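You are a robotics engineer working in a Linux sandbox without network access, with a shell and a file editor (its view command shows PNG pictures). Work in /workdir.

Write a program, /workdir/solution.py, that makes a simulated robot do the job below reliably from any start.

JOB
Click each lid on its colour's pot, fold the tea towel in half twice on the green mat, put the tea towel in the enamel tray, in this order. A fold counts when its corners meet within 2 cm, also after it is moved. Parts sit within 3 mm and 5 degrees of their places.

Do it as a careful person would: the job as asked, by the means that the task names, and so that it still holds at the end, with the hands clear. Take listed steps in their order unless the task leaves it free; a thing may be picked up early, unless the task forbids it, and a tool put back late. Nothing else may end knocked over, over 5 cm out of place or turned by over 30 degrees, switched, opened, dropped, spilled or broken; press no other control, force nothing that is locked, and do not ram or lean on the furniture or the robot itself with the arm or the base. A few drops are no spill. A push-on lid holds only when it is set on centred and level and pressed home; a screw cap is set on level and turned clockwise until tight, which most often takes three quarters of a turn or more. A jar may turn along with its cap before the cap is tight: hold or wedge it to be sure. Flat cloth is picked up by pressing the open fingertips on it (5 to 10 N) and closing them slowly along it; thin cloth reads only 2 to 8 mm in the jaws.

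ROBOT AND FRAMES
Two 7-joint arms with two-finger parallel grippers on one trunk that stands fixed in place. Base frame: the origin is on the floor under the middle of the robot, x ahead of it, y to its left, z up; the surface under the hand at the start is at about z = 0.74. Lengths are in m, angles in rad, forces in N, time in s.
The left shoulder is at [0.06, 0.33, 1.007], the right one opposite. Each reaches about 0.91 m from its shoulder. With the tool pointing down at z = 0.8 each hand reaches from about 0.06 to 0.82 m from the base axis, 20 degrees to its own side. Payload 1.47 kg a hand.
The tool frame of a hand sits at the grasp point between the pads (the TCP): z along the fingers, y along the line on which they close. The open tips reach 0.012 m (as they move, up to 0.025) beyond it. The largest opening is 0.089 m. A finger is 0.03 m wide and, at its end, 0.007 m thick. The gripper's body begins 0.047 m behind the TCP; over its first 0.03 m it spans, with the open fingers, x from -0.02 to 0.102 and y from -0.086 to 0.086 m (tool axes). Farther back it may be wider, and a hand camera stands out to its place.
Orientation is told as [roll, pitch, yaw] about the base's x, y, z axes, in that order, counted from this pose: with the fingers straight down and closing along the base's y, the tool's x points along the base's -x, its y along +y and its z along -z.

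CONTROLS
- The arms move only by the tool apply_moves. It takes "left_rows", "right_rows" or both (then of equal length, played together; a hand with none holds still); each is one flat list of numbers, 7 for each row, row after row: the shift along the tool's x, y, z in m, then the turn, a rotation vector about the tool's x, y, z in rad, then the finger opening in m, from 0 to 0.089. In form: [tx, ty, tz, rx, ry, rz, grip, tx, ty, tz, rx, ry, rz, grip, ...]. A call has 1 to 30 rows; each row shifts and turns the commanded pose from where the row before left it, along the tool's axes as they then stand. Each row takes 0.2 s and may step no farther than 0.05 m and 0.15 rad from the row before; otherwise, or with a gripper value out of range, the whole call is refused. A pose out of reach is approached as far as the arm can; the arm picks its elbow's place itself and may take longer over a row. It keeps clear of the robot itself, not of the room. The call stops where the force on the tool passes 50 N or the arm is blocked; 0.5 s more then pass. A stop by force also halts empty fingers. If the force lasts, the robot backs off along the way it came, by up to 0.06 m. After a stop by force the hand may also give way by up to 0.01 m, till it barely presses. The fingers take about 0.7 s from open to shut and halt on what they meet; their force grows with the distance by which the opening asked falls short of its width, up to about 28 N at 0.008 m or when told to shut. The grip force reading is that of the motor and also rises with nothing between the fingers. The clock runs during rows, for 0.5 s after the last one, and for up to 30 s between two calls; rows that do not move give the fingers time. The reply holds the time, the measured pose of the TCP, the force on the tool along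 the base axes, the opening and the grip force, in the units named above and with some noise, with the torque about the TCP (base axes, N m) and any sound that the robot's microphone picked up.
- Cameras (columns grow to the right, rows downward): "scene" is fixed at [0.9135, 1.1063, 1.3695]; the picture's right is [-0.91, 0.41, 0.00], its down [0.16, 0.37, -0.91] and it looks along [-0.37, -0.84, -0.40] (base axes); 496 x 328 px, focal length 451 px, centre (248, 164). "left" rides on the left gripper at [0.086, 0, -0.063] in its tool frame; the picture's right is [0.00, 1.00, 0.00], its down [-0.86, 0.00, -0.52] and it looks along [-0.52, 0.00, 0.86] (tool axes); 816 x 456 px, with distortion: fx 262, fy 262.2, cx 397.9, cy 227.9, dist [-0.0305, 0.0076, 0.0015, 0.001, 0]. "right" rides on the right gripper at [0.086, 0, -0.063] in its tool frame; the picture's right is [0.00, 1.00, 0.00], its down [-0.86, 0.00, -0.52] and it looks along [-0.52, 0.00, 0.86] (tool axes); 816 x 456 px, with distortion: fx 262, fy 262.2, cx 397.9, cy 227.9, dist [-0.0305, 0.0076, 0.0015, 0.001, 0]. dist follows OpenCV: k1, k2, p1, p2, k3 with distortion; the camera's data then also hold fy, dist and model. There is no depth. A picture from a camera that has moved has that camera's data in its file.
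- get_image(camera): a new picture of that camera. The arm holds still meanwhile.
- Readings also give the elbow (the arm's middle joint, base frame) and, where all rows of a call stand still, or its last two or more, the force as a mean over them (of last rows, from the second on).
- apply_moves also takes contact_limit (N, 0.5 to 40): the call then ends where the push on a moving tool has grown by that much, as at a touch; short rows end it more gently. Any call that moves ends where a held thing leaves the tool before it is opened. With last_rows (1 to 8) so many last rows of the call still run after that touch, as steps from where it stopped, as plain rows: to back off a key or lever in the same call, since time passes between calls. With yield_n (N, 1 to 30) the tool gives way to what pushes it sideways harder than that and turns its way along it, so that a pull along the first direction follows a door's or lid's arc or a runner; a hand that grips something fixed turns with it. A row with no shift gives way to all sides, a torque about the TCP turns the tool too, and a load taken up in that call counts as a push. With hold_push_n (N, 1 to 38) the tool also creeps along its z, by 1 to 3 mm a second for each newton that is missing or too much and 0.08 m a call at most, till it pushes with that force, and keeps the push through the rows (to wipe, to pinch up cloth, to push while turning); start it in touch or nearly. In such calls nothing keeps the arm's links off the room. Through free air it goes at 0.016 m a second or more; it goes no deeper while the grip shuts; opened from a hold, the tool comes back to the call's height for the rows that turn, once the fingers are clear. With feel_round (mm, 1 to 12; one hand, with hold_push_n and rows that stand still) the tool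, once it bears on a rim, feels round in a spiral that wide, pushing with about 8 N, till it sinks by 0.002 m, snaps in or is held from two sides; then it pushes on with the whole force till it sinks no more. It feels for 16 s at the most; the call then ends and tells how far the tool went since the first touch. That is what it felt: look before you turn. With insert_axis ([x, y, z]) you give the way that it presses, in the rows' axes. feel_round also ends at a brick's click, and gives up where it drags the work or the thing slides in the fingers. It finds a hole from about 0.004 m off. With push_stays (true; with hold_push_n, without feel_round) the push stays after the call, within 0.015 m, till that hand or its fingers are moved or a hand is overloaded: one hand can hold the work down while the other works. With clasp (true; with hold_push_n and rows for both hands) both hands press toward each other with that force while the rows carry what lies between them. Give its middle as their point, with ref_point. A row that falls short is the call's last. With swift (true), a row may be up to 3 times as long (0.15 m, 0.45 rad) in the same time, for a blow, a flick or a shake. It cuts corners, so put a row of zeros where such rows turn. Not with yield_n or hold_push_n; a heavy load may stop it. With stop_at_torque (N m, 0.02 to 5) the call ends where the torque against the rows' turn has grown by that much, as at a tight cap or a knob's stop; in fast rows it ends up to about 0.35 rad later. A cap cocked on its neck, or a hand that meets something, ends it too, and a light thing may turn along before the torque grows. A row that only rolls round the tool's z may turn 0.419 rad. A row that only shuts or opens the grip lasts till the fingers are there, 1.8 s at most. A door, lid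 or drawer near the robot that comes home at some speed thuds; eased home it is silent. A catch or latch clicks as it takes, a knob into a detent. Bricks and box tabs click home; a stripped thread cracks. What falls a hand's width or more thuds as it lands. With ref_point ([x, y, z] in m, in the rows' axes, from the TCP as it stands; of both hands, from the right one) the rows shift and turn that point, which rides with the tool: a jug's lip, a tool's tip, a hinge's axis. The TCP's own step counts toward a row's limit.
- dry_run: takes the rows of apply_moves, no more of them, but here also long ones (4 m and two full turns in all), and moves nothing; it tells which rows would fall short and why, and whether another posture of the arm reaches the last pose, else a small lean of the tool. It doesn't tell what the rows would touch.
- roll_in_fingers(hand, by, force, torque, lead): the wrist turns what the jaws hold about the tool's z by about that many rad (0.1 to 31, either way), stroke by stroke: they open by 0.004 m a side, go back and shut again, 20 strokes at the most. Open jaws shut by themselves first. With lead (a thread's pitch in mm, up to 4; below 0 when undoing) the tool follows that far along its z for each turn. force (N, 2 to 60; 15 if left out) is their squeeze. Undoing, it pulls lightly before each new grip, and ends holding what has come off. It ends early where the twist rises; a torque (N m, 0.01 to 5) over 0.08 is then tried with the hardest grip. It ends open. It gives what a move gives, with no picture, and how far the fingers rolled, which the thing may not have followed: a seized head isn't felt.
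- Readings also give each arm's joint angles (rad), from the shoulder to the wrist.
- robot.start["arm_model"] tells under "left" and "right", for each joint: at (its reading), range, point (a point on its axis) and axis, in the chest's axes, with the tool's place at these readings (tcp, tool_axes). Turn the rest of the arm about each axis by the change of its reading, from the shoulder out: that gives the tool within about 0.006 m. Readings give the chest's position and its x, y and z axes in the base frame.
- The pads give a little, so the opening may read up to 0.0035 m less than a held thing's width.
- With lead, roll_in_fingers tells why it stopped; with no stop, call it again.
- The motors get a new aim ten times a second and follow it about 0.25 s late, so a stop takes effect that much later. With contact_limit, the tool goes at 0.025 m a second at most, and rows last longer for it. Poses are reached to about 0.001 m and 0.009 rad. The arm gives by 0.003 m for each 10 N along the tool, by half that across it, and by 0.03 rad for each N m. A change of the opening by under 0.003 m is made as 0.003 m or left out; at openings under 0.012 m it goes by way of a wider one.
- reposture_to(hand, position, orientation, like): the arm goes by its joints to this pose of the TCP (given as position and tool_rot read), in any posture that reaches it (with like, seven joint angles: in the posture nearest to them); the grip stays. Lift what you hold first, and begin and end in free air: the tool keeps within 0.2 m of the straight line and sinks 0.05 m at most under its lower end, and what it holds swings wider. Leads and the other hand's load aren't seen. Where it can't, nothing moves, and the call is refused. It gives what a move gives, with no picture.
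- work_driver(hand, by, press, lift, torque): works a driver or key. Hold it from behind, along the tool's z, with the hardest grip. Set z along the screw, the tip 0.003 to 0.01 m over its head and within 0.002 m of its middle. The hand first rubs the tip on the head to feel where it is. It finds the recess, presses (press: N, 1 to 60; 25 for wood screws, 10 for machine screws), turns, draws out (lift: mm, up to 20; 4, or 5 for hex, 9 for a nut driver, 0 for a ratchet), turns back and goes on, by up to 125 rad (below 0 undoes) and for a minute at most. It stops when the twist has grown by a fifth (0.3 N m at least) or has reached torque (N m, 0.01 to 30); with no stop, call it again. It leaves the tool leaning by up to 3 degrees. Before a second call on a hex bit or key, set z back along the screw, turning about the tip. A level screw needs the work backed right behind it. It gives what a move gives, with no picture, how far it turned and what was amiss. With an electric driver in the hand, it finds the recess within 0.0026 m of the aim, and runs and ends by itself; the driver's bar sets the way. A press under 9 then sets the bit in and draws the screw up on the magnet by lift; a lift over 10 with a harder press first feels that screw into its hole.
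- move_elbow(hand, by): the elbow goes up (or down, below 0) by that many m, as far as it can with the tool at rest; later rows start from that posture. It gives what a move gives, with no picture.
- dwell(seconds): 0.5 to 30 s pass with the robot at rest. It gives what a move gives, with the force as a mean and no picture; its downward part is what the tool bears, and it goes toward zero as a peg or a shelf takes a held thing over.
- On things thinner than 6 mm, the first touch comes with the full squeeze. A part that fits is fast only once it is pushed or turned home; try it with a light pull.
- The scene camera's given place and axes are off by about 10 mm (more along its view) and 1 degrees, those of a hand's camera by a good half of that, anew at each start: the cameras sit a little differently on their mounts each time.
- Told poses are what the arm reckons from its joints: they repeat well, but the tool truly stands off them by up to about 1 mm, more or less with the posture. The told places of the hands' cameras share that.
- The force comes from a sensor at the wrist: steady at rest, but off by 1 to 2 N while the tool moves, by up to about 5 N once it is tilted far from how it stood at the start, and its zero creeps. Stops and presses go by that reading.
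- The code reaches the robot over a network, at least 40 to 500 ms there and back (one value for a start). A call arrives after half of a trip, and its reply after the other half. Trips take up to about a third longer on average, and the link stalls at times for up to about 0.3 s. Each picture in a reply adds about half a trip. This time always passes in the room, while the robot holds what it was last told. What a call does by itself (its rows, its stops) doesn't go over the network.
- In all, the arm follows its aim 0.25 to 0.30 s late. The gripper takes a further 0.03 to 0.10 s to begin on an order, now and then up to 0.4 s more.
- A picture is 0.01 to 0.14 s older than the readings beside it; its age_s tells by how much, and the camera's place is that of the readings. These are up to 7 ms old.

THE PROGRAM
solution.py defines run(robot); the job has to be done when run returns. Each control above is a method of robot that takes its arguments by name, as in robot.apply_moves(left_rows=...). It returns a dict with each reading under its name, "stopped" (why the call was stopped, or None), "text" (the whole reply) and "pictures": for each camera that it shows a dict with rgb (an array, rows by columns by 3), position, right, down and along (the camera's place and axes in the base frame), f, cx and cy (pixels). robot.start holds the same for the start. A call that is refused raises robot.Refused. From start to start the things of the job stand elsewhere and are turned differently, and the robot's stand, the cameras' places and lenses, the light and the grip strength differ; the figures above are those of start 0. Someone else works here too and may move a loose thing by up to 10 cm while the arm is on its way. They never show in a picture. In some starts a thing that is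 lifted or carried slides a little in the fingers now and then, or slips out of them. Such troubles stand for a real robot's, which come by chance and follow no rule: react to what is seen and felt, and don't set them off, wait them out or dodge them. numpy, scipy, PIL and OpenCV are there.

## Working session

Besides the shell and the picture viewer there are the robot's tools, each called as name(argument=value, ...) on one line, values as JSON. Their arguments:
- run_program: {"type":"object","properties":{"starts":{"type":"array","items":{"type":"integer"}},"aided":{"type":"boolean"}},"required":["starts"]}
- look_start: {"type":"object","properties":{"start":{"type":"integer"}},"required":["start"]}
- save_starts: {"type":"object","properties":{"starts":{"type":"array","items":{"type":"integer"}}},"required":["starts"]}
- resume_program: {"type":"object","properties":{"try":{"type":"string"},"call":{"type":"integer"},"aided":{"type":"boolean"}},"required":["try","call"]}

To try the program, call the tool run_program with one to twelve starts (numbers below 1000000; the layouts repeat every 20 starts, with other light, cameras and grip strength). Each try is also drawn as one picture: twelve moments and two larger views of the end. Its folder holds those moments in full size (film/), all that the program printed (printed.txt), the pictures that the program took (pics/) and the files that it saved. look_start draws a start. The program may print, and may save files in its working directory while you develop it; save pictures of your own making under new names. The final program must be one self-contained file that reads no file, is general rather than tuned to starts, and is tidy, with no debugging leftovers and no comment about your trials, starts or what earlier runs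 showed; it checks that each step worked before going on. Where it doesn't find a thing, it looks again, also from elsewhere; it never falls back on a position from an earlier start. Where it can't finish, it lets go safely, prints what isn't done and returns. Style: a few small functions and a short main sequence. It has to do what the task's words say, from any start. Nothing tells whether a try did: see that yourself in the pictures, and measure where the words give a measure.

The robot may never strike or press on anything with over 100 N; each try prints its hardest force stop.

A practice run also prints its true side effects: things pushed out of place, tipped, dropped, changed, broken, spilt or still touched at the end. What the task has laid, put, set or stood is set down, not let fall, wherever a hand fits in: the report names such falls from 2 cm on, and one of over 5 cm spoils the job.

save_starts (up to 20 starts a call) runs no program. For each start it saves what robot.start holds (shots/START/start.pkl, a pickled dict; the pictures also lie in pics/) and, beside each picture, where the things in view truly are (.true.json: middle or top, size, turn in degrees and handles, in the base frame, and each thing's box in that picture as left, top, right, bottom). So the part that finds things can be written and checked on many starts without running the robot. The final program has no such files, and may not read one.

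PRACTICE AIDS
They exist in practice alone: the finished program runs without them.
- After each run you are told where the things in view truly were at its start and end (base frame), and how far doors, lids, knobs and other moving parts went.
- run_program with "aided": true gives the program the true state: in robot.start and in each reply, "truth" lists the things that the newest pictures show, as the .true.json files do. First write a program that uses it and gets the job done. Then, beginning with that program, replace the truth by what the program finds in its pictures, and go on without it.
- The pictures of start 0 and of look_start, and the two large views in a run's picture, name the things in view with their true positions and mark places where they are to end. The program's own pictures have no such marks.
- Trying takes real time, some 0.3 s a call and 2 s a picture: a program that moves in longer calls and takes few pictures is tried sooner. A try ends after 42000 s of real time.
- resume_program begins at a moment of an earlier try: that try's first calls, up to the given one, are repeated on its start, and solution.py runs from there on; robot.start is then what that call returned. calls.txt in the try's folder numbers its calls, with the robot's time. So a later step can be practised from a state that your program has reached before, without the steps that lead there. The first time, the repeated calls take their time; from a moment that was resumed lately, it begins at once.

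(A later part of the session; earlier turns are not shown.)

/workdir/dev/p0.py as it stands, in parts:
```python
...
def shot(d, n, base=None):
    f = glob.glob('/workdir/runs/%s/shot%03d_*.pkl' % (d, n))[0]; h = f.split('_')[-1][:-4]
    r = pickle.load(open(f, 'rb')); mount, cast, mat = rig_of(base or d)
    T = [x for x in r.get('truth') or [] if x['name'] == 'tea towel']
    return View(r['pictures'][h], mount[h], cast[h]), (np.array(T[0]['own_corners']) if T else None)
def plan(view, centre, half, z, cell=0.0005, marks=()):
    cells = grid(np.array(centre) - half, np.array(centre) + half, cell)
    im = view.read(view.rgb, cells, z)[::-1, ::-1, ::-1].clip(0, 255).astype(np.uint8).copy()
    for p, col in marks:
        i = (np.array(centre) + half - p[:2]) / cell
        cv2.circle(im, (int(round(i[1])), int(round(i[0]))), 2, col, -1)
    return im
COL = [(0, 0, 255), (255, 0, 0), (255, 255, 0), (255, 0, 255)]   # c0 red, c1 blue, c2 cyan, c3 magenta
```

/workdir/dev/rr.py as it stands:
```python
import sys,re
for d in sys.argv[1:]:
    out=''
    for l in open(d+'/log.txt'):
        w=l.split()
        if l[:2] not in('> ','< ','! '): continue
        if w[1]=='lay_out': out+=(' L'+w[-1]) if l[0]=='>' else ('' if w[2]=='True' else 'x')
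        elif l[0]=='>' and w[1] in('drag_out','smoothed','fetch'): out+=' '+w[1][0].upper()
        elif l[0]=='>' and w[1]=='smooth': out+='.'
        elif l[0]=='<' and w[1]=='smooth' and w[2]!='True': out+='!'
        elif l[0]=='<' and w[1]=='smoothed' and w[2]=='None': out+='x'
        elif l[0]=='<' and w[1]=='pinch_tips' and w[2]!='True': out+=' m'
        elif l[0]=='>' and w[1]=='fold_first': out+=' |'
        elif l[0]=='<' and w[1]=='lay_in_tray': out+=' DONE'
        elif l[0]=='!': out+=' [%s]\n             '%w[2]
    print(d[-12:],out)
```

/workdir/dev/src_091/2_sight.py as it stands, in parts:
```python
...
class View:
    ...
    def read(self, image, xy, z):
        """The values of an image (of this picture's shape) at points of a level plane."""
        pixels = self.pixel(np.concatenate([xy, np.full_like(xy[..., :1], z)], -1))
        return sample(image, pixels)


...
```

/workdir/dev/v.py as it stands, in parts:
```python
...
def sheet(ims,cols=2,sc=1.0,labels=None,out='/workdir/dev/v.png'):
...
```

run_program(starts=[274,279,276,273,260,261,262,263,266,268,271,277], aided=true)

```text
start 274: the program ran to its end; ended at 2590 s after 1226 calls; force stops 0; side effects: none; picture: runs/091_start274/film.png
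truly, at the start (base frame, m): pot lid middle [0.557, 0.259, 0.757], turned -90.0 degrees; pot lid middle [0.554, 0.477, 0.757], turned 95.0 degrees; pot lid middle [0.557, 0.197, 0.757], turned -90.0 degrees; pot lid middle [0.557, 0.32, 0.757], turned -90.0 degrees; pot lid middle [0.557, 0.382, 0.757], turned -90.0 degrees; tea towel middle [0.632, -0.327, 0.759], its own corners [[0.641, -0.278, 0.741], [0.734, -0.42, 0.744], [0.678, -0.372, 0.801], [0.515, -0.228, 0.741]], 30% lying open; green mat top [0.75, -0.17, 0.74], turned 90.0 degrees; enamel tray top [0.8, 0.32, 0.753], turned -90.0 degrees; finger paint set middle [0.635, 0.32, 0.769], turned -90.0 degrees; finger paint board middle [0.725, 0.32, 0.744], turned -90.0 degrees; enamel tray middle [0.8, 0.32, 0.761], turned -90.0 degrees
truly, at the end (base frame, m): pot lid middle [0.638, 0.432, 0.788], turned -91.0 degrees; pot lid middle [0.639, 0.376, 0.788], turned 95.0 degrees; pot lid middle [0.64, 0.32, 0.789], turned -90.0 degrees; pot lid middle [0.64, 0.264, 0.788], turned -90.0 degrees; pot lid middle [0.641, 0.208, 0.788], turned -89.0 degrees; tea towel middle [0.796, 0.307, 0.76], its own corners [[0.725, 0.408, 0.764], [0.738, 0.419, 0.759], [0.732, 0.424, 0.76], [0.729, 0.404, 0.764]], 25% lying open; green mat top [0.75, -0.17, 0.74], turned 90.0 degrees; enamel tray top [0.8, 0.32, 0.753], turned -90.0 degrees; finger paint set middle [0.639, 0.32, 0.769], turned -89.0 degrees; finger paint board middle [0.725, 0.32, 0.744], turned -90.0 degrees; enamel tray middle [0.8, 0.32, 0.761], turned -90.0 degrees; drying rack middle [0.83, 0.665, 0.754], turned -90.0 degrees
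Not done: fold the tea towel twice and put it in the tray (the towel does not lie folded in the tray).

start 279: the program ran to its end; ended at 473 s after 260 calls; force stops 0; side effects: none; picture: runs/091_start279/film.png
truly, at the start (base frame, m): pot lid middle [0.307, 0.208, 0.757], turned -90.0 degrees; pot lid middle [0.307, 0.393, 0.757], turned -90.0 degrees; pot lid middle [0.3, 0.1, 0.754], turned 126.0 degrees; pot lid middle [0.307, 0.27, 0.757], turned -90.0 degrees; pot lid middle [0.307, 0.332, 0.757], turned -90.0 degrees; tea towel middle [0.388, -0.426, 0.759], its own corners [[0.391, -0.389, 0.746], [0.474, -0.533, 0.745], [0.43, -0.474, 0.784], [0.287, -0.321, 0.741]], 26% lying open; green mat top [0.5, -0.22, 0.74], turned 90.0 degrees; enamel tray top [0.55, 0.27, 0.753], turned -90.0 degrees; enamel tray middle [0.55, 0.27, 0.761], turned -90.0 degrees; finger paint set middle [0.385, 0.27, 0.769], turned -90.0 degrees; finger paint board middle [0.475, 0.27, 0.744], turned -90.0 degrees; drying rack middle [0.58, 0.615, 0.754], turned -90.0 degrees
truly, at the end (base frame, m): pot lid middle [0.385, 0.383, 0.788], turned -103.0 degrees; pot lid middle [0.385, 0.327, 0.788], turned -90.0 degrees; pot lid middle [0.385, 0.271, 0.788], turned 115.0 degrees; pot lid middle [0.385, 0.215, 0.788], turned -91.0 degrees; pot lid middle [0.384, 0.159, 0.788], turned -79.0 degrees; tea towel middle [0.554, 0.268, 0.757], its own corners [[0.478, 0.372, 0.76], [0.475, 0.368, 0.756], [0.475, 0.37, 0.754], [0.482, 0.37, 0.762]], 26% lying open; green mat top [0.5, -0.22, 0.74], turned 90.0 degrees; enamel tray top [0.55, 0.27, 0.753], turned -90.0 degrees; finger paint set middle [0.385, 0.271, 0.769], turned -90.0 degrees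; finger paint board middle [0.475, 0.27, 0.744], turned -90.0 degrees; enamel tray middle [0.55, 0.27, 0.761], turned -90.0 degrees; drying rack middle [0.58, 0.615, 0.754], turned -90.0 degrees

start 276: the program ran to its end; ended at 482 s after 260 calls; force stops 0; side effects: none; picture: runs/091_start276/film.png
truly, at the start (base frame, m): pot lid middle [0.357, 0.259, 0.757], turned -90.0 degrees; pot lid middle [0.332, 0.473, 0.754], turned -22.0 degrees; pot lid middle [0.357, 0.197, 0.757], turned -90.0 degrees; pot lid middle [0.357, 0.32, 0.757], turned -90.0 degrees; pot lid middle [0.357, 0.382, 0.757], turned -90.0 degrees; tea towel middle [0.432, -0.355, 0.762], its own corners [[0.437, -0.325, 0.742], [0.468, -0.496, 0.746], [0.45, -0.413, 0.805], [0.354, -0.245, 0.741]], 24% lying open; green mat top [0.55, -0.17, 0.74], turned 90.0 degrees; enamel tray top [0.6, 0.32, 0.753], turned -90.0 degrees; finger paint set middle [0.435, 0.32, 0.769], turned -90.0 degrees; finger paint board middle [0.525, 0.32, 0.744], turned -90.0 degrees; enamel tray middle [0.6, 0.32, 0.761], turned -90.0 degrees; drying rack middle [0.63, 0.665, 0.754], turned -90.0 degrees
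truly, at the end (base frame, m): pot lid middle [0.437, 0.434, 0.788], turned -79.0 degrees; pot lid middle [0.436, 0.378, 0.788], turned 33.0 degrees; pot lid middle [0.436, 0.322, 0.788], turned -98.0 degrees; pot lid middle [0.435, 0.266, 0.788], turned -91.0 degrees; pot lid middle [0.434, 0.21, 0.788], turned -91.0 degrees; tea towel middle [0.604, 0.314, 0.757], its own corners [[0.526, 0.415, 0.761], [0.527, 0.418, 0.756], [0.526, 0.419, 0.754], [0.534, 0.415, 0.764]], 26% lying open; green mat top [0.55, -0.17, 0.74], turned 90.0 degrees; enamel tray top [0.6, 0.32, 0.753], turned -90.0 degrees; finger paint set middle [0.436, 0.322, 0.769], turned -91.0 degrees; finger paint board middle [0.525, 0.32, 0.744], turned -90.0 degrees; enamel tray middle [0.6, 0.32, 0.761], turned -90.0 degrees; drying rack middle [0.63, 0.665, 0.754], turned -90.0 degrees

start 273: the program ran to its end; ended at 706 s after 348 calls; force stops 0; side effects: none; picture: runs/091_start273/film.png
truly, at the start (base frame, m): pot lid middle [0.307, 0.208, 0.757], turned -90.0 degrees; pot lid middle [0.307, 0.393, 0.757], turned -90.0 degrees; pot lid middle [0.307, 0.147, 0.757], turned -90.0 degrees; pot lid middle [0.307, 0.27, 0.757], turned -90.0 degrees; pot lid middle [0.307, 0.332, 0.757], turned -90.0 degrees; tea towel middle [0.386, -0.353, 0.761], its own corners [[0.402, -0.308, 0.741], [0.438, -0.493, 0.745], [0.402, -0.431, 0.795], [0.298, -0.249, 0.741]], 24% lying open; green mat top [0.5, -0.22, 0.74], turned 90.0 degrees; enamel tray top [0.55, 0.27, 0.753], turned -90.0 degrees; finger paint set middle [0.385, 0.27, 0.769], turned -90.0 degrees; finger paint board middle [0.475, 0.27, 0.744], turned -90.0 degrees; enamel tray middle [0.55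, 0.27, 0.761], turned -90.0 degrees
truly, at the end (base frame, m): pot lid middle [0.388, 0.382, 0.788], turned -89.0 degrees; pot lid middle [0.389, 0.326, 0.788], turned -88.0 degrees; pot lid middle [0.389, 0.27, 0.788], turned -89.0 degrees; pot lid middle [0.39, 0.214, 0.788], turned -88.0 degrees; pot lid middle [0.39, 0.158, 0.788], turned -88.0 degrees; tea towel middle [0.553, 0.268, 0.757], its own corners [[0.473, 0.37, 0.758], [0.476, 0.368, 0.762], [0.486, 0.376, 0.766], [0.473, 0.367, 0.754]], 26% lying open; green mat top [0.5, -0.22, 0.74], turned 90.0 degrees; enamel tray top [0.55, 0.27, 0.753], turned -90.0 degrees; finger paint set middle [0.389, 0.27, 0.769], turned -90.0 degrees; finger paint board middle [0.475, 0.27, 0.744], turned -90.0 degrees; enamel tray middle [0.55, 0.27, 0.761], turned -90.0 degrees; drying rack middle [0.58, 0.615, 0.754], turned -90.0 degrees

start 260: the program ran to its end; ended at 704 s after 358 calls; force stops 0; side effects: none; picture: runs/091_start260/film.png
truly, at the start (base frame, m): pot lid middle [0.307, 0.208, 0.757], turned -90.0 degrees; pot lid middle [0.296, 0.409, 0.757], turned -54.0 degrees; pot lid middle [0.307, 0.147, 0.757], turned -90.0 degrees; pot lid middle [0.307, 0.27, 0.757], turned -90.0 degrees; pot lid middle [0.307, 0.332, 0.757], turned -90.0 degrees; tea towel middle [0.379, -0.346, 0.761], its own corners [[0.411, -0.306, 0.741], [0.424, -0.482, 0.745], [0.39, -0.354, 0.796], [0.311, -0.227, 0.741]], 25% lying open; green mat top [0.5, -0.22, 0.74], turned 90.0 degrees; enamel tray top [0.55, 0.27, 0.753], turned -90.0 degrees; finger paint set middle [0.385, 0.27, 0.769], turned -90.0 degrees; finger paint board middle [0.475, 0.27, 0.744], turned -90.0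 degrees; enamel tray middle [0.55, 0.27, 0.761], turned -90.0 degrees
truly, at the end (base frame, m): pot lid middle [0.385, 0.383, 0.788], turned -90.0 degrees; pot lid middle [0.385, 0.327, 0.788], turned -55.0 degrees; pot lid middle [0.385, 0.271, 0.788], turned -90.0 degrees; pot lid middle [0.386, 0.215, 0.788], turned -90.0 degrees; pot lid middle [0.386, 0.159, 0.788], turned -91.0 degrees; tea towel middle [0.551, 0.264, 0.757], its own corners [[0.473, 0.366, 0.766], [0.476, 0.369, 0.755], [0.478, 0.368, 0.754], [0.486, 0.362, 0.775]], 26% lying open; green mat top [0.5, -0.22, 0.74], turned 90.0 degrees; enamel tray top [0.55, 0.27, 0.753], turned -90.0 degrees; finger paint set middle [0.385, 0.271, 0.769], turned -90.0 degrees; finger paint board middle [0.475, 0.27, 0.744], turned -90.0 degrees; enamel tray middle [0.55, 0.27, 0.761], turned -90.0 degrees; drying rack middle [0.58, 0.615, 0.754], turned -90.0 degrees

start 261: the program ran to its end; ended at 472 s after 274 calls; force stops 0; side effects: none; picture: runs/091_start261/film.png
truly, at the start (base frame, m): pot lid middle [0.407, 0.209, 0.757], turned -90.0 degrees; pot lid middle [0.39, 0.431, 0.754], turned 35.0 degrees; pot lid middle [0.364, 0.133, 0.754], turned 26.0 degrees; pot lid middle [0.407, 0.27, 0.757], turned -90.0 degrees; pot lid middle [0.407, 0.332, 0.757], turned -90.0 degrees; tea towel middle [0.472, -0.37, 0.763], its own corners [[0.468, -0.334, 0.741], [0.555, -0.488, 0.745], [0.518, -0.41, 0.796], [0.357, -0.278, 0.743]], 25% lying open; green mat top [0.6, -0.22, 0.74], turned 90.0 degrees; enamel tray top [0.65, 0.27, 0.753], turned -90.0 degrees; finger paint set middle [0.485, 0.27, 0.769], turned -90.0 degrees; finger paint board middle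 [0.575, 0.27, 0.744], turned -90.0 degrees; enamel tray middle [0.65, 0.27, 0.761], turned -90.0 degrees
truly, at the end (base frame, m): pot lid middle [0.492, 0.383, 0.788], turned -91.0 degrees; pot lid middle [0.489, 0.328, 0.788], turned 30.0 degrees; pot lid middle [0.485, 0.272, 0.788], turned 26.0 degrees; pot lid middle [0.481, 0.216, 0.788], turned -93.0 degrees; pot lid middle [0.478, 0.16, 0.788], turned -34.0 degrees; tea towel middle [0.652, 0.266, 0.757], its own corners [[0.579, 0.37, 0.761], [0.576, 0.371, 0.76], [0.58, 0.373, 0.756], [0.583, 0.371, 0.764]], 26% lying open; green mat top [0.6, -0.22, 0.74], turned 90.0 degrees; enamel tray top [0.65, 0.27, 0.753], turned -90.0 degrees; finger paint set middle [0.485, 0.272, 0.769], turned -94.0 degrees; finger paint board middle [0.575, 0.27, 0.744], turned -90.0 degrees; enamel tray middle [0.65, 0.27, 0.761], turned -90.0 degrees; drying rack middle [0.68, 0.615, 0.754], turned -90.0 degrees

start 262: the program ran to its end; ended at 494 s after 269 calls; force stops 0; side effects: none; picture: runs/091_start262/film.png
truly, at the start (base frame, m): pot lid middle [0.307, 0.159, 0.757], turned -90.0 degrees; pot lid middle [0.283, 0.376, 0.754], turned -48.0 degrees; pot lid middle [0.307, 0.097, 0.757], turned -90.0 degrees; pot lid middle [0.307, 0.22, 0.757], turned -90.0 degrees; pot lid middle [0.307, 0.282, 0.757], turned -90.0 degrees; tea towel middle [0.378, -0.464, 0.759], its own corners [[0.398, -0.408, 0.741], [0.494, -0.561, 0.746], [0.417, -0.503, 0.782], [0.236, -0.368, 0.741]], 30% lying open; green mat top [0.5, -0.27, 0.74], turned 90.0 degrees; enamel tray top [0.55, 0.22, 0.753], turned -90.0 degrees; finger paint set middle [0.385, 0.22, 0.769], turned -90.0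 degrees; finger paint board middle [0.475, 0.22, 0.744], turned -90.0 degrees; enamel tray middle [0.55, 0.22, 0.761], turned -90.0 degrees
truly, at the end (base frame, m): pot lid middle [0.384, 0.334, 0.788], turned -89.0 degrees; pot lid middle [0.383, 0.278, 0.788], turned -54.0 degrees; pot lid middle [0.382, 0.222, 0.788], turned -88.0 degrees; pot lid middle [0.38, 0.166, 0.788], turned -90.0 degrees; pot lid middle [0.379, 0.11, 0.788], turned -20.0 degrees; tea towel middle [0.55, 0.213, 0.759], its own corners [[0.489, 0.315, 0.764], [0.474, 0.318, 0.754], [0.476, 0.32, 0.765], [0.481, 0.313, 0.768]], 24% lying open; green mat top [0.5, -0.27, 0.74], turned 90.0 degrees; enamel tray top [0.55, 0.22, 0.753], turned -90.0 degrees; finger paint set middle [0.382, 0.222, 0.769], turned -91.0 degrees; finger paint board middle [0.475, 0.22, 0.744], turned -90.0 degrees; enamel tray middle [0.55, 0.22, 0.761], turned -90.0 degrees; drying rack middle [0.58, 0.565, 0.754], turned -90.0 degrees

start 263: the program ran to its end; ended at 509 s after 269 calls; force stops 0; side effects: none; picture: runs/091_start263/film.png
truly, at the start (base frame, m): pot lid middle [0.357, 0.209, 0.757], turned -90.0 degrees; pot lid middle [0.337, 0.433, 0.754], turned 119.0 degrees; pot lid middle [0.324, 0.128, 0.755], turned -28.0 degrees; pot lid middle [0.357, 0.27, 0.757], turned -90.0 degrees; pot lid middle [0.357, 0.332, 0.757], turned -90.0 degrees; tea towel middle [0.414, -0.411, 0.76], its own corners [[0.416, -0.376, 0.741], [0.51, -0.512, 0.744], [0.457, -0.446, 0.791], [0.299, -0.308, 0.741]], 28% lying open; green mat top [0.55, -0.22, 0.74], turned 90.0 degrees; enamel tray top [0.6, 0.27, 0.753], turned -90.0 degrees; finger paint set middle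 [0.435, 0.27, 0.769], turned -90.0 degrees; finger paint board middle [0.525, 0.27, 0.744], turned -90.0 degrees; enamel tray middle [0.6, 0.27, 0.761], turned -90.0 degrees
truly, at the end (base frame, m): pot lid middle [0.433, 0.382, 0.788], turned -89.0 degrees; pot lid middle [0.434, 0.326, 0.788], turned 116.0 degrees; pot lid middle [0.434, 0.27, 0.788], turned -26.0 degrees; pot lid middle [0.435, 0.214, 0.788], turned -89.0 degrees; pot lid middle [0.435, 0.158, 0.788], turned -90.0 degrees; tea towel middle [0.6, 0.268, 0.757], its own corners [[0.53, 0.37, 0.767], [0.52, 0.368, 0.754], [0.52, 0.372, 0.758], [0.523, 0.37, 0.759]], 26% lying open; green mat top [0.55, -0.22, 0.74], turned 90.0 degrees; enamel tray top [0.6, 0.27, 0.753], turned -90.0 degrees; finger paint set middle [0.434, 0.27, 0.769], turned -89.0 degrees; finger paint board middle [0.525, 0.27, 0.744], turned -90.0 degrees; enamel tray middle [0.6, 0.27, 0.761], turned -90.0 degrees; drying rack middle [0.63, 0.615, 0.754], turned -90.0 degrees

start 266: the program ran to its end; ended at 509 s after 265 calls; force stops 0; side effects: none; picture: runs/091_start266/film.png
truly, at the start (base frame, m): pot lid middle [0.307, 0.308, 0.757], turned -90.0 degrees; pot lid middle [0.292, 0.534, 0.755], turned 75.0 degrees; pot lid middle [0.32, 0.232, 0.757], turned 96.0 degrees; pot lid middle [0.307, 0.37, 0.757], turned -90.0 degrees; pot lid middle [0.293, 0.451, 0.757], turned 31.0 degrees; tea towel middle [0.357, -0.312, 0.76], its own corners [[0.37, -0.263, 0.741], [0.459, -0.404, 0.742], [0.392, -0.336, 0.8], [0.237, -0.236, 0.741]], 29% lying open; green mat top [0.5, -0.12, 0.74], turned 90.0 degrees; enamel tray top [0.55, 0.37, 0.753], turned -90.0 degrees; finger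 paint set middle [0.385, 0.37, 0.769], turned -90.0 degrees; finger paint board middle [0.475, 0.37, 0.744], turned -90.0 degrees; enamel tray middle [0.55, 0.37, 0.761], turned -90.0 degrees
truly, at the end (base frame, m): pot lid middle [0.384, 0.483, 0.788], turned -88.0 degrees; pot lid middle [0.386, 0.427, 0.788], turned 75.0 degrees; pot lid middle [0.388, 0.371, 0.788], turned 129.0 degrees; pot lid middle [0.39, 0.315, 0.788], turned -88.0 degrees; pot lid middle [0.392, 0.259, 0.788], turned 34.0 degrees; tea towel middle [0.553, 0.367, 0.757], its own corners [[0.482, 0.468, 0.763], [0.471, 0.466, 0.754], [0.471, 0.47, 0.763], [0.474, 0.466, 0.764]], 26% lying open; green mat top [0.5, -0.12, 0.74], turned 90.0 degrees; enamel tray top [0.55, 0.37, 0.753], turned -90.0 degrees; finger paint set middle [0.388, 0.371, 0.769], turned -88.0 degrees; finger paint board middle [0.475, 0.37, 0.744], turned -90.0 degrees; enamel tray middle [0.55, 0.37, 0.761], turned -90.0 degrees; drying rack middle [0.58, 0.715, 0.754], turned -90.0 degrees

start 268: the program ran to its end; ended at 1544 s after 766 calls; force stops 0; side effects: none; picture: runs/091_start268/film.png
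truly, at the start (base frame, m): pot lid middle [0.307, 0.209, 0.757], turned -90.0 degrees; pot lid middle [0.307, 0.393, 0.757], turned -90.0 degrees; pot lid middle [0.275, 0.111, 0.753], turned -23.0 degrees; pot lid middle [0.307, 0.27, 0.757], turned -90.0 degrees; pot lid middle [0.282, 0.331, 0.757], turned 7.0 degrees; tea towel middle [0.368, -0.378, 0.761], its own corners [[0.382, -0.325, 0.741], [0.452, -0.491, 0.744], [0.374, -0.443, 0.812], [0.27, -0.291, 0.741]], 27% lying open; green mat top [0.5, -0.22, 0.74], turned 90.0 degrees; enamel tray top [0.55, 0.27, 0.753], turned -90.0 degrees; finger paint set middle [0.385, 0.27, 0.769], turned -90.0 degrees; finger paint board middle [0.475, 0.27, 0.744], turned -90.0 degrees; enamel tray middle [0.55, 0.27, 0.761], turned -90.0 degrees
truly, at the end (base frame, m): pot lid middle [0.383, 0.382, 0.788], turned -90.0 degrees; pot lid middle [0.384, 0.326, 0.788], turned -90.0 degrees; pot lid middle [0.385, 0.27, 0.788], turned -25.0 degrees; pot lid middle [0.386, 0.214, 0.788], turned -89.0 degrees; pot lid middle [0.387, 0.158, 0.788], turned 8.0 degrees; tea towel middle [0.551, 0.273, 0.757], its own corners [[0.486, 0.376, 0.773], [0.474, 0.368, 0.754], [0.47, 0.377, 0.754], [0.475, 0.371, 0.769]], 26% lying open; green mat top [0.5, -0.22, 0.74], turned 90.0 degrees; enamel tray top [0.55, 0.27, 0.753], turned -90.0 degrees; finger paint set middle [0.385, 0.27, 0.769], turned -89.0 degrees; finger paint board middle [0.475, 0.27, 0.744], turned -90.0 degrees; enamel tray middle [0.55, 0.27, 0.761], turned -90.0 degrees; drying rack middle [0.58, 0.615, 0.754], turned -90.0 degrees

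start 271: the program ran to its end; ended at 563 s after 311 calls; force stops 0; side effects: none; picture: runs/091_start271/film.png
truly, at the start (base frame, m): pot lid middle [0.357, 0.308, 0.757], turned -90.0 degrees; pot lid middle [0.315, 0.496, 0.754], turned -57.0 degrees; pot lid middle [0.318, 0.23, 0.755], turned -134.0 degrees; pot lid middle [0.357, 0.37, 0.757], turned -90.0 degrees; pot lid middle [0.357, 0.432, 0.757], turned -90.0 degrees; tea towel middle [0.414, -0.301, 0.761], its own corners [[0.448, -0.252, 0.741], [0.478, -0.428, 0.743], [0.387, -0.431, 0.749], [0.339, -0.18, 0.741]], 31% lying open; green mat top [0.55, -0.12, 0.74], turned 90.0 degrees; enamel tray top [0.6, 0.37, 0.753], turned -90.0 degrees; finger paint set middle [0.435, 0.37, 0.769], turned -90.0 degrees; finger paint board middle [0.525, 0.37, 0.744], turned -90.0 degrees; enamel tray middle [0.6, 0.37, 0.761], turned -90.0 degrees; drying rack middle [0.63, 0.715, 0.754], turned -90.0 degrees
truly, at the end (base frame, m): pot lid middle [0.436, 0.484, 0.788], turned -92.0 degrees; pot lid middle [0.435, 0.428, 0.788], turned 5.0 degrees; pot lid middle [0.433, 0.372, 0.788], turned 10.0 degrees; pot lid middle [0.432, 0.316, 0.788], turned -92.0 degrees; pot lid middle [0.431, 0.26, 0.788], turned -92.0 degrees; tea towel middle [0.6, 0.364, 0.758], its own corners [[0.527, 0.468, 0.758], [0.524, 0.47, 0.754], [0.528, 0.472, 0.754], [0.531, 0.467, 0.762]], 26% lying open; green mat top [0.55, -0.12, 0.74], turned 90.0 degrees; enamel tray top [0.6, 0.37, 0.753], turned -90.0 degrees; finger paint set middle [0.433, 0.372, 0.769], turned -91.0 degrees; finger paint board middle [0.525, 0.37, 0.744], turned -90.0 degrees; enamel tray middle [0.6, 0.37,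 0.761], turned -90.0 degrees; drying rack middle [0.63, 0.715, 0.754], turned -90.0 degrees

start 277: the program ran to its end; ended at 416 s after 259 calls; force stops 0; side effects: none; picture: runs/091_start277/film.png
truly, at the start (base frame, m): pot lid middle [0.257, 0.208, 0.757], turned -90.0 degrees; pot lid middle [0.261, 0.44, 0.754], turned -105.0 degrees; pot lid middle [0.247, 0.117, 0.757], turned 129.0 degrees; pot lid middle [0.257, 0.27, 0.757], turned -90.0 degrees; pot lid middle [0.257, 0.332, 0.757], turned -90.0 degrees; tea towel middle [0.331, -0.399, 0.759], its own corners [[0.322, -0.362, 0.741], [0.451, -0.472, 0.743], [0.372, -0.424, 0.793], [0.21, -0.346, 0.741]], 25% lying open; green mat top [0.45, -0.22, 0.74], turned 90.0 degrees; enamel tray top [0.5, 0.27, 0.753], turned -90.0 degrees; finger paint set middle [0.335, 0.27, 0.769], turned -90.0 degrees; finger paint board middle [0.425, 0.27, 0.744], turned -90.0 degrees; enamel tray middle [0.5, 0.27, 0.761], turned -90.0 degrees; drying rack middle [0.53, 0.615, 0.754], turned -90.0 degrees
truly, at the end (base frame, m): pot lid middle [0.332, 0.38, 0.788], turned -90.0 degrees; pot lid middle [0.332, 0.324, 0.788], turned -104.0 degrees; pot lid middle [0.333, 0.268, 0.788], turned 129.0 degrees; pot lid middle [0.334, 0.212, 0.788], turned -90.0 degrees; pot lid middle [0.334, 0.156, 0.788], turned -90.0 degrees; tea towel middle [0.504, 0.267, 0.757], its own corners [[0.43, 0.375, 0.756], [0.429, 0.37, 0.756], [0.428, 0.369, 0.754], [0.434, 0.374, 0.766]], 24% lying open; green mat top [0.45, -0.22, 0.74], turned 90.0 degrees; enamel tray top [0.5, 0.27, 0.753], turned -90.0 degrees; finger paint set middle [0.333, 0.268, 0.769], turned -89.0 degrees; finger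 paint board middle [0.425, 0.27, 0.744], turned -90.0 degrees; enamel tray middle [0.5, 0.27, 0.761], turned -90.0 degrees; drying rack middle [0.53, 0.615, 0.754], turned -90.0 degrees
```

```bash
cd /workdir; python3 dev/rr.py runs/091_*; python3 dev/tab.py runs/091_*; grep -c 'at its end' runs/091_*/log.txt | tr '\n' ' '; grep -c "'like'" runs/091_*/log.txt | tr '\n' ' '; grep -h 'top_layer_off' -A0 runs/091_start260/log.txt runs/091_start268/log.txt runs/091_start274/log.txt runs/091_start262/log.txt| grep '^<'
```

```text
091_start260  D L1 L1 L-1 S.!x L1 L-1 S.!x L1 L-1 S.. | L-1 DONE
091_start261  D L1 L-1 S.. | L-1 DONE
091_start262  D L1 L1 L-1 S.. | L-1 DONE
091_start263  D L1 L-1 S.. | L-1 DONE
091_start266  D L1 L1 L-1 S.. | L-1 DONE
091_start268  D L1 L1 L1 L1 L1 L-1 S.!x L1 L-1 L1 L-1 S.!x L1 L-1 S.. | L-1 [fold_first]
              D L1 L1 L1 L-1 S..!x L1x S...x L1 S....x L1 S.!x L1 L-1x D L1 L-1 S.. | L-1 DONE
091_start271  D L1 L1 L1 L-1 S.. | L-1 DONE
091_start273  D L1 L1 L1 D L1 L1x L1 D L1 L1 D L1 L1 L-1 S.. | L-1 DONE
091_start274  D L1 L1 L-1 S....x L1 L-1x L-1 S.!x L1 L-1 L1 L-1 L1 L-1 S.. | L-1 [lay_in_tray]
              F D L1 L1 D L1 L1 L-1x L-1 L1 L-1 S...x L1 L-1x L-1 S....x L1 L-1 S...x L1x S.. | L-1 [fold_second]
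              D L1 L1 L1 D L1 L1x L1 D L1 L1 D L1 L1 D L1 L1 L-1 S...x L1 L-1 S...x L1 L-1 S.. | L-1 [lay_in_tray]
             
091_start276  D L1 L1 L-1 S.. | L-1 DONE
091_start277  D L1 L1 L-1 S.. | L-1 DONE
091_start279  D L1 L1 L-1 S.. | L-1 DONE
091_260 z ( 11,  1,  1,  1) F2 (  5, -1,  1)( -3, -6,  5)(-13, -3,  8) 19 T (-13,  4, -9)(-10,  7,-20)( -8,  6,-21) 23/14 
091_261 z (  2,  3,  5,  1) F2 (  3, -2,  6)(  2, -3,  8)( -4,  0, 12) 13 T ( -4, -1, -3)( -7,  0, -4)( -3,  2, -8)  9/ 7 
091_262 z (  1,  1,  4,  6) F2 (  7,  2,  0)(  8,  6,  1)(  3,  4,  9) 10 T ( -8, -2,  4)(-13,  5,  1)(-15,  3,-10) 18/15 
091_263 z (  3,  1,  1,  1) F2 (  2, -3,  2)(  4, -1,  5)(  0, -5,  7)  9 T ( -7,  0, -8)(-10,  2, -9)(-10, -2,-13) 17/10 
091_266 z (  1,  7,  5,  6) F2 (  5, -2,  0)(  2,  3,  1)( -1, -3, 13) 14 T ( -8, -2,  1)(-11,  2,  0)(-11, -2, -9) 14/11 
091_268 z (  1,  1,  1,  4) fold_first the 
091_268 z (  7,  1,  1, 13) F2 (  5, -4,  0)(  6,  0,  9)( -7,-12, 21) 25 T (-11, -5, -4)(-16,  1,-19)(-12, -8,-19) 25/16 
091_271 z (  1,  3,  1,  1) F2 (  2, -1,  5)(  0, -1, 12)( -4,  2, 11) 12 T ( -4,  1, -4)( -7,  3, -8)( -3,  5, -8) 11/ 8 
091_273 z (  1,  1,  6,  2) F2 (  4, -8,  3)(  1, -6,  9)( -2,-11, 11) 16 T (-10, -8, -4)(-13, -6, -8)(-13, -9,-12) 20/16 
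091_274 z (  1,  6,  8,  1) F2 (  1,  1,  7)(-44,-26,  2)( -4,  9,  6) 53 T ( -5,  2, -6)( 39,-34, -4)(-11, 10, -8) 67/67 lay_in_tray the
091_274 z (  1,  1,  5,  1) F2 (  3,  2,  4)( -5,  3,  5)( -3,  5,  9) 11 fold_second the
091_274 z (  2,  3,  4,  1) F2 (  4,  1,  1)(-13,  5,  2)(-12, 16, 12) 25 T ( -4,  4,  0)(  9, 15, -5)(  3, 20, -4) 21/20 lay_in_tray the
091_276 z (  4,  2,  1,  3) F2 (  4, -1,  1)(  2,  0,  9)( -1,  2, 14) 14 T ( -8,  0, -3)( -7,  3, -8)( -8,  4,-10) 13/ 9 
091_277 z (  7,  6,  1,  1) F2 (  4,  0,  4)( -1, -5,  9)( -3, -6, 11) 13 T ( -4,  1,-10)( -5, -4,-10)( -6, -5,-12) 14/ 8 
091_279 z (  1,  6,  1,  1) F2 (  2,  1,  2)( -1, -1,  4)( -3,  1,  5)  6 T ( -4,  2, -2)( -7, -2, -6)( -7,  0, -8) 11/ 7 
runs/091_start260/log.txt:0 runs/091_start261/log.txt:0 runs/091_start262/log.txt:0 runs/091_start263/log.txt:0 runs/091_start266/log.txt:0 runs/091_start268/log.txt:0 runs/091_start271/log.txt:0 runs/091_start273/log.txt:0 runs/091_start274/log.txt:0 runs/091_start276/log.txt:0 runs/091_start277/log.txt:0 runs/091_start279/log.txt:0 runs/091_start260/log.txt:0 runs/091_start261/log.txt:2 runs/091_start262/log.txt:1 runs/091_start263/log.txt:0 runs/091_start266/log.txt:0 runs/091_start268/log.txt:0 runs/091_start271/log.txt:0 runs/091_start273/log.txt:0 runs/091_start274/log.txt:0 runs/091_start276/log.txt:0 runs/091_start277/log.txt:2 runs/091_start279/log.txt:2 < top_layer_off 0.0050
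< top_layer_off 0.0060
< top_layer_off 0.0100
< top_layer_off 0.0070
< top_layer_off 0.0040
< top_layer_off 0.0140
< top_layer_off 0.0160
< top_layer_off 0.0030
< top_layer_off 0.0150
< top_layer_off 0.0020
< top_layer_off 0.0110
```

```bash
cd /workdir; cat dev/v.py; cat > /tmp/q.py <<'E'
exec(open('/workdir/dev/p0.py').read())
ims=[];labs=[]
for s in (260,268,273,262,263,266,274,277,276,279,261,271):
    d='091_start%d'%s; fs=sorted(glob.glob('/workdir/runs/%s/shot*.pkl'%d)); n=int(fs[-1].split('shot')[-1][:3])
    v,C=shot(d,n); c=C[:,:2].mean(0)+[0.03,-0.04]
    ims.append(plan(v,c,np.array([0.075,0.09]),0.762,0.0004,[(p,k) for p,k in zip(C,COL)])); labs.append('%d z%s'%(s,np.round(1e3*C[:,2]-753).astype(int)))
sheet(ims,4,1.0,labs)
E
python3 /tmp/q.py
```

```text
import sys, pickle, cv2, numpy as np
def load(f):
    if f.endswith('.pkl'):
        r=pickle.load(open(f,'rb')); return np.ascontiguousarray(list(r['pictures'].values())[0]['rgb'][:,:,::-1])
    return cv2.imread(f)
def sheet(ims,cols=2,sc=1.0,labels=None,out='/workdir/dev/v.png'):
    h=max(i.shape[0] for i in ims); w=max(i.shape[1] for i in ims); o=[]
    for k,i in enumerate(ims):
        c=np.zeros((h,w,3),np.uint8); c[:i.shape[0],:i.shape[1]]=i
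        c=cv2.resize(c,None,fx=sc,fy=sc,interpolation=cv2.INTER_AREA if sc<1 else cv2.INTER_CUBIC)
        if labels: cv2.putText(c,labels[k],(4,14),0,0.45,(0,0,255),1,cv2.LINE_AA)
        o.append(c)
    while len(o)%cols: o.append(np.zeros_like(o[0]))
    cv2.imwrite(out,np.vstack([np.hstack(o[i:i+cols]) for i in range(0,len(o),cols)]))
if __name__=='__main__':
    fs=sys.argv[3:]
    sheet([load(f) for f in fs],int(sys.argv[1]),float(sys.argv[2]),[f.replace('runs/','').replace('.pkl','').replace('.png','') for f in fs])
```

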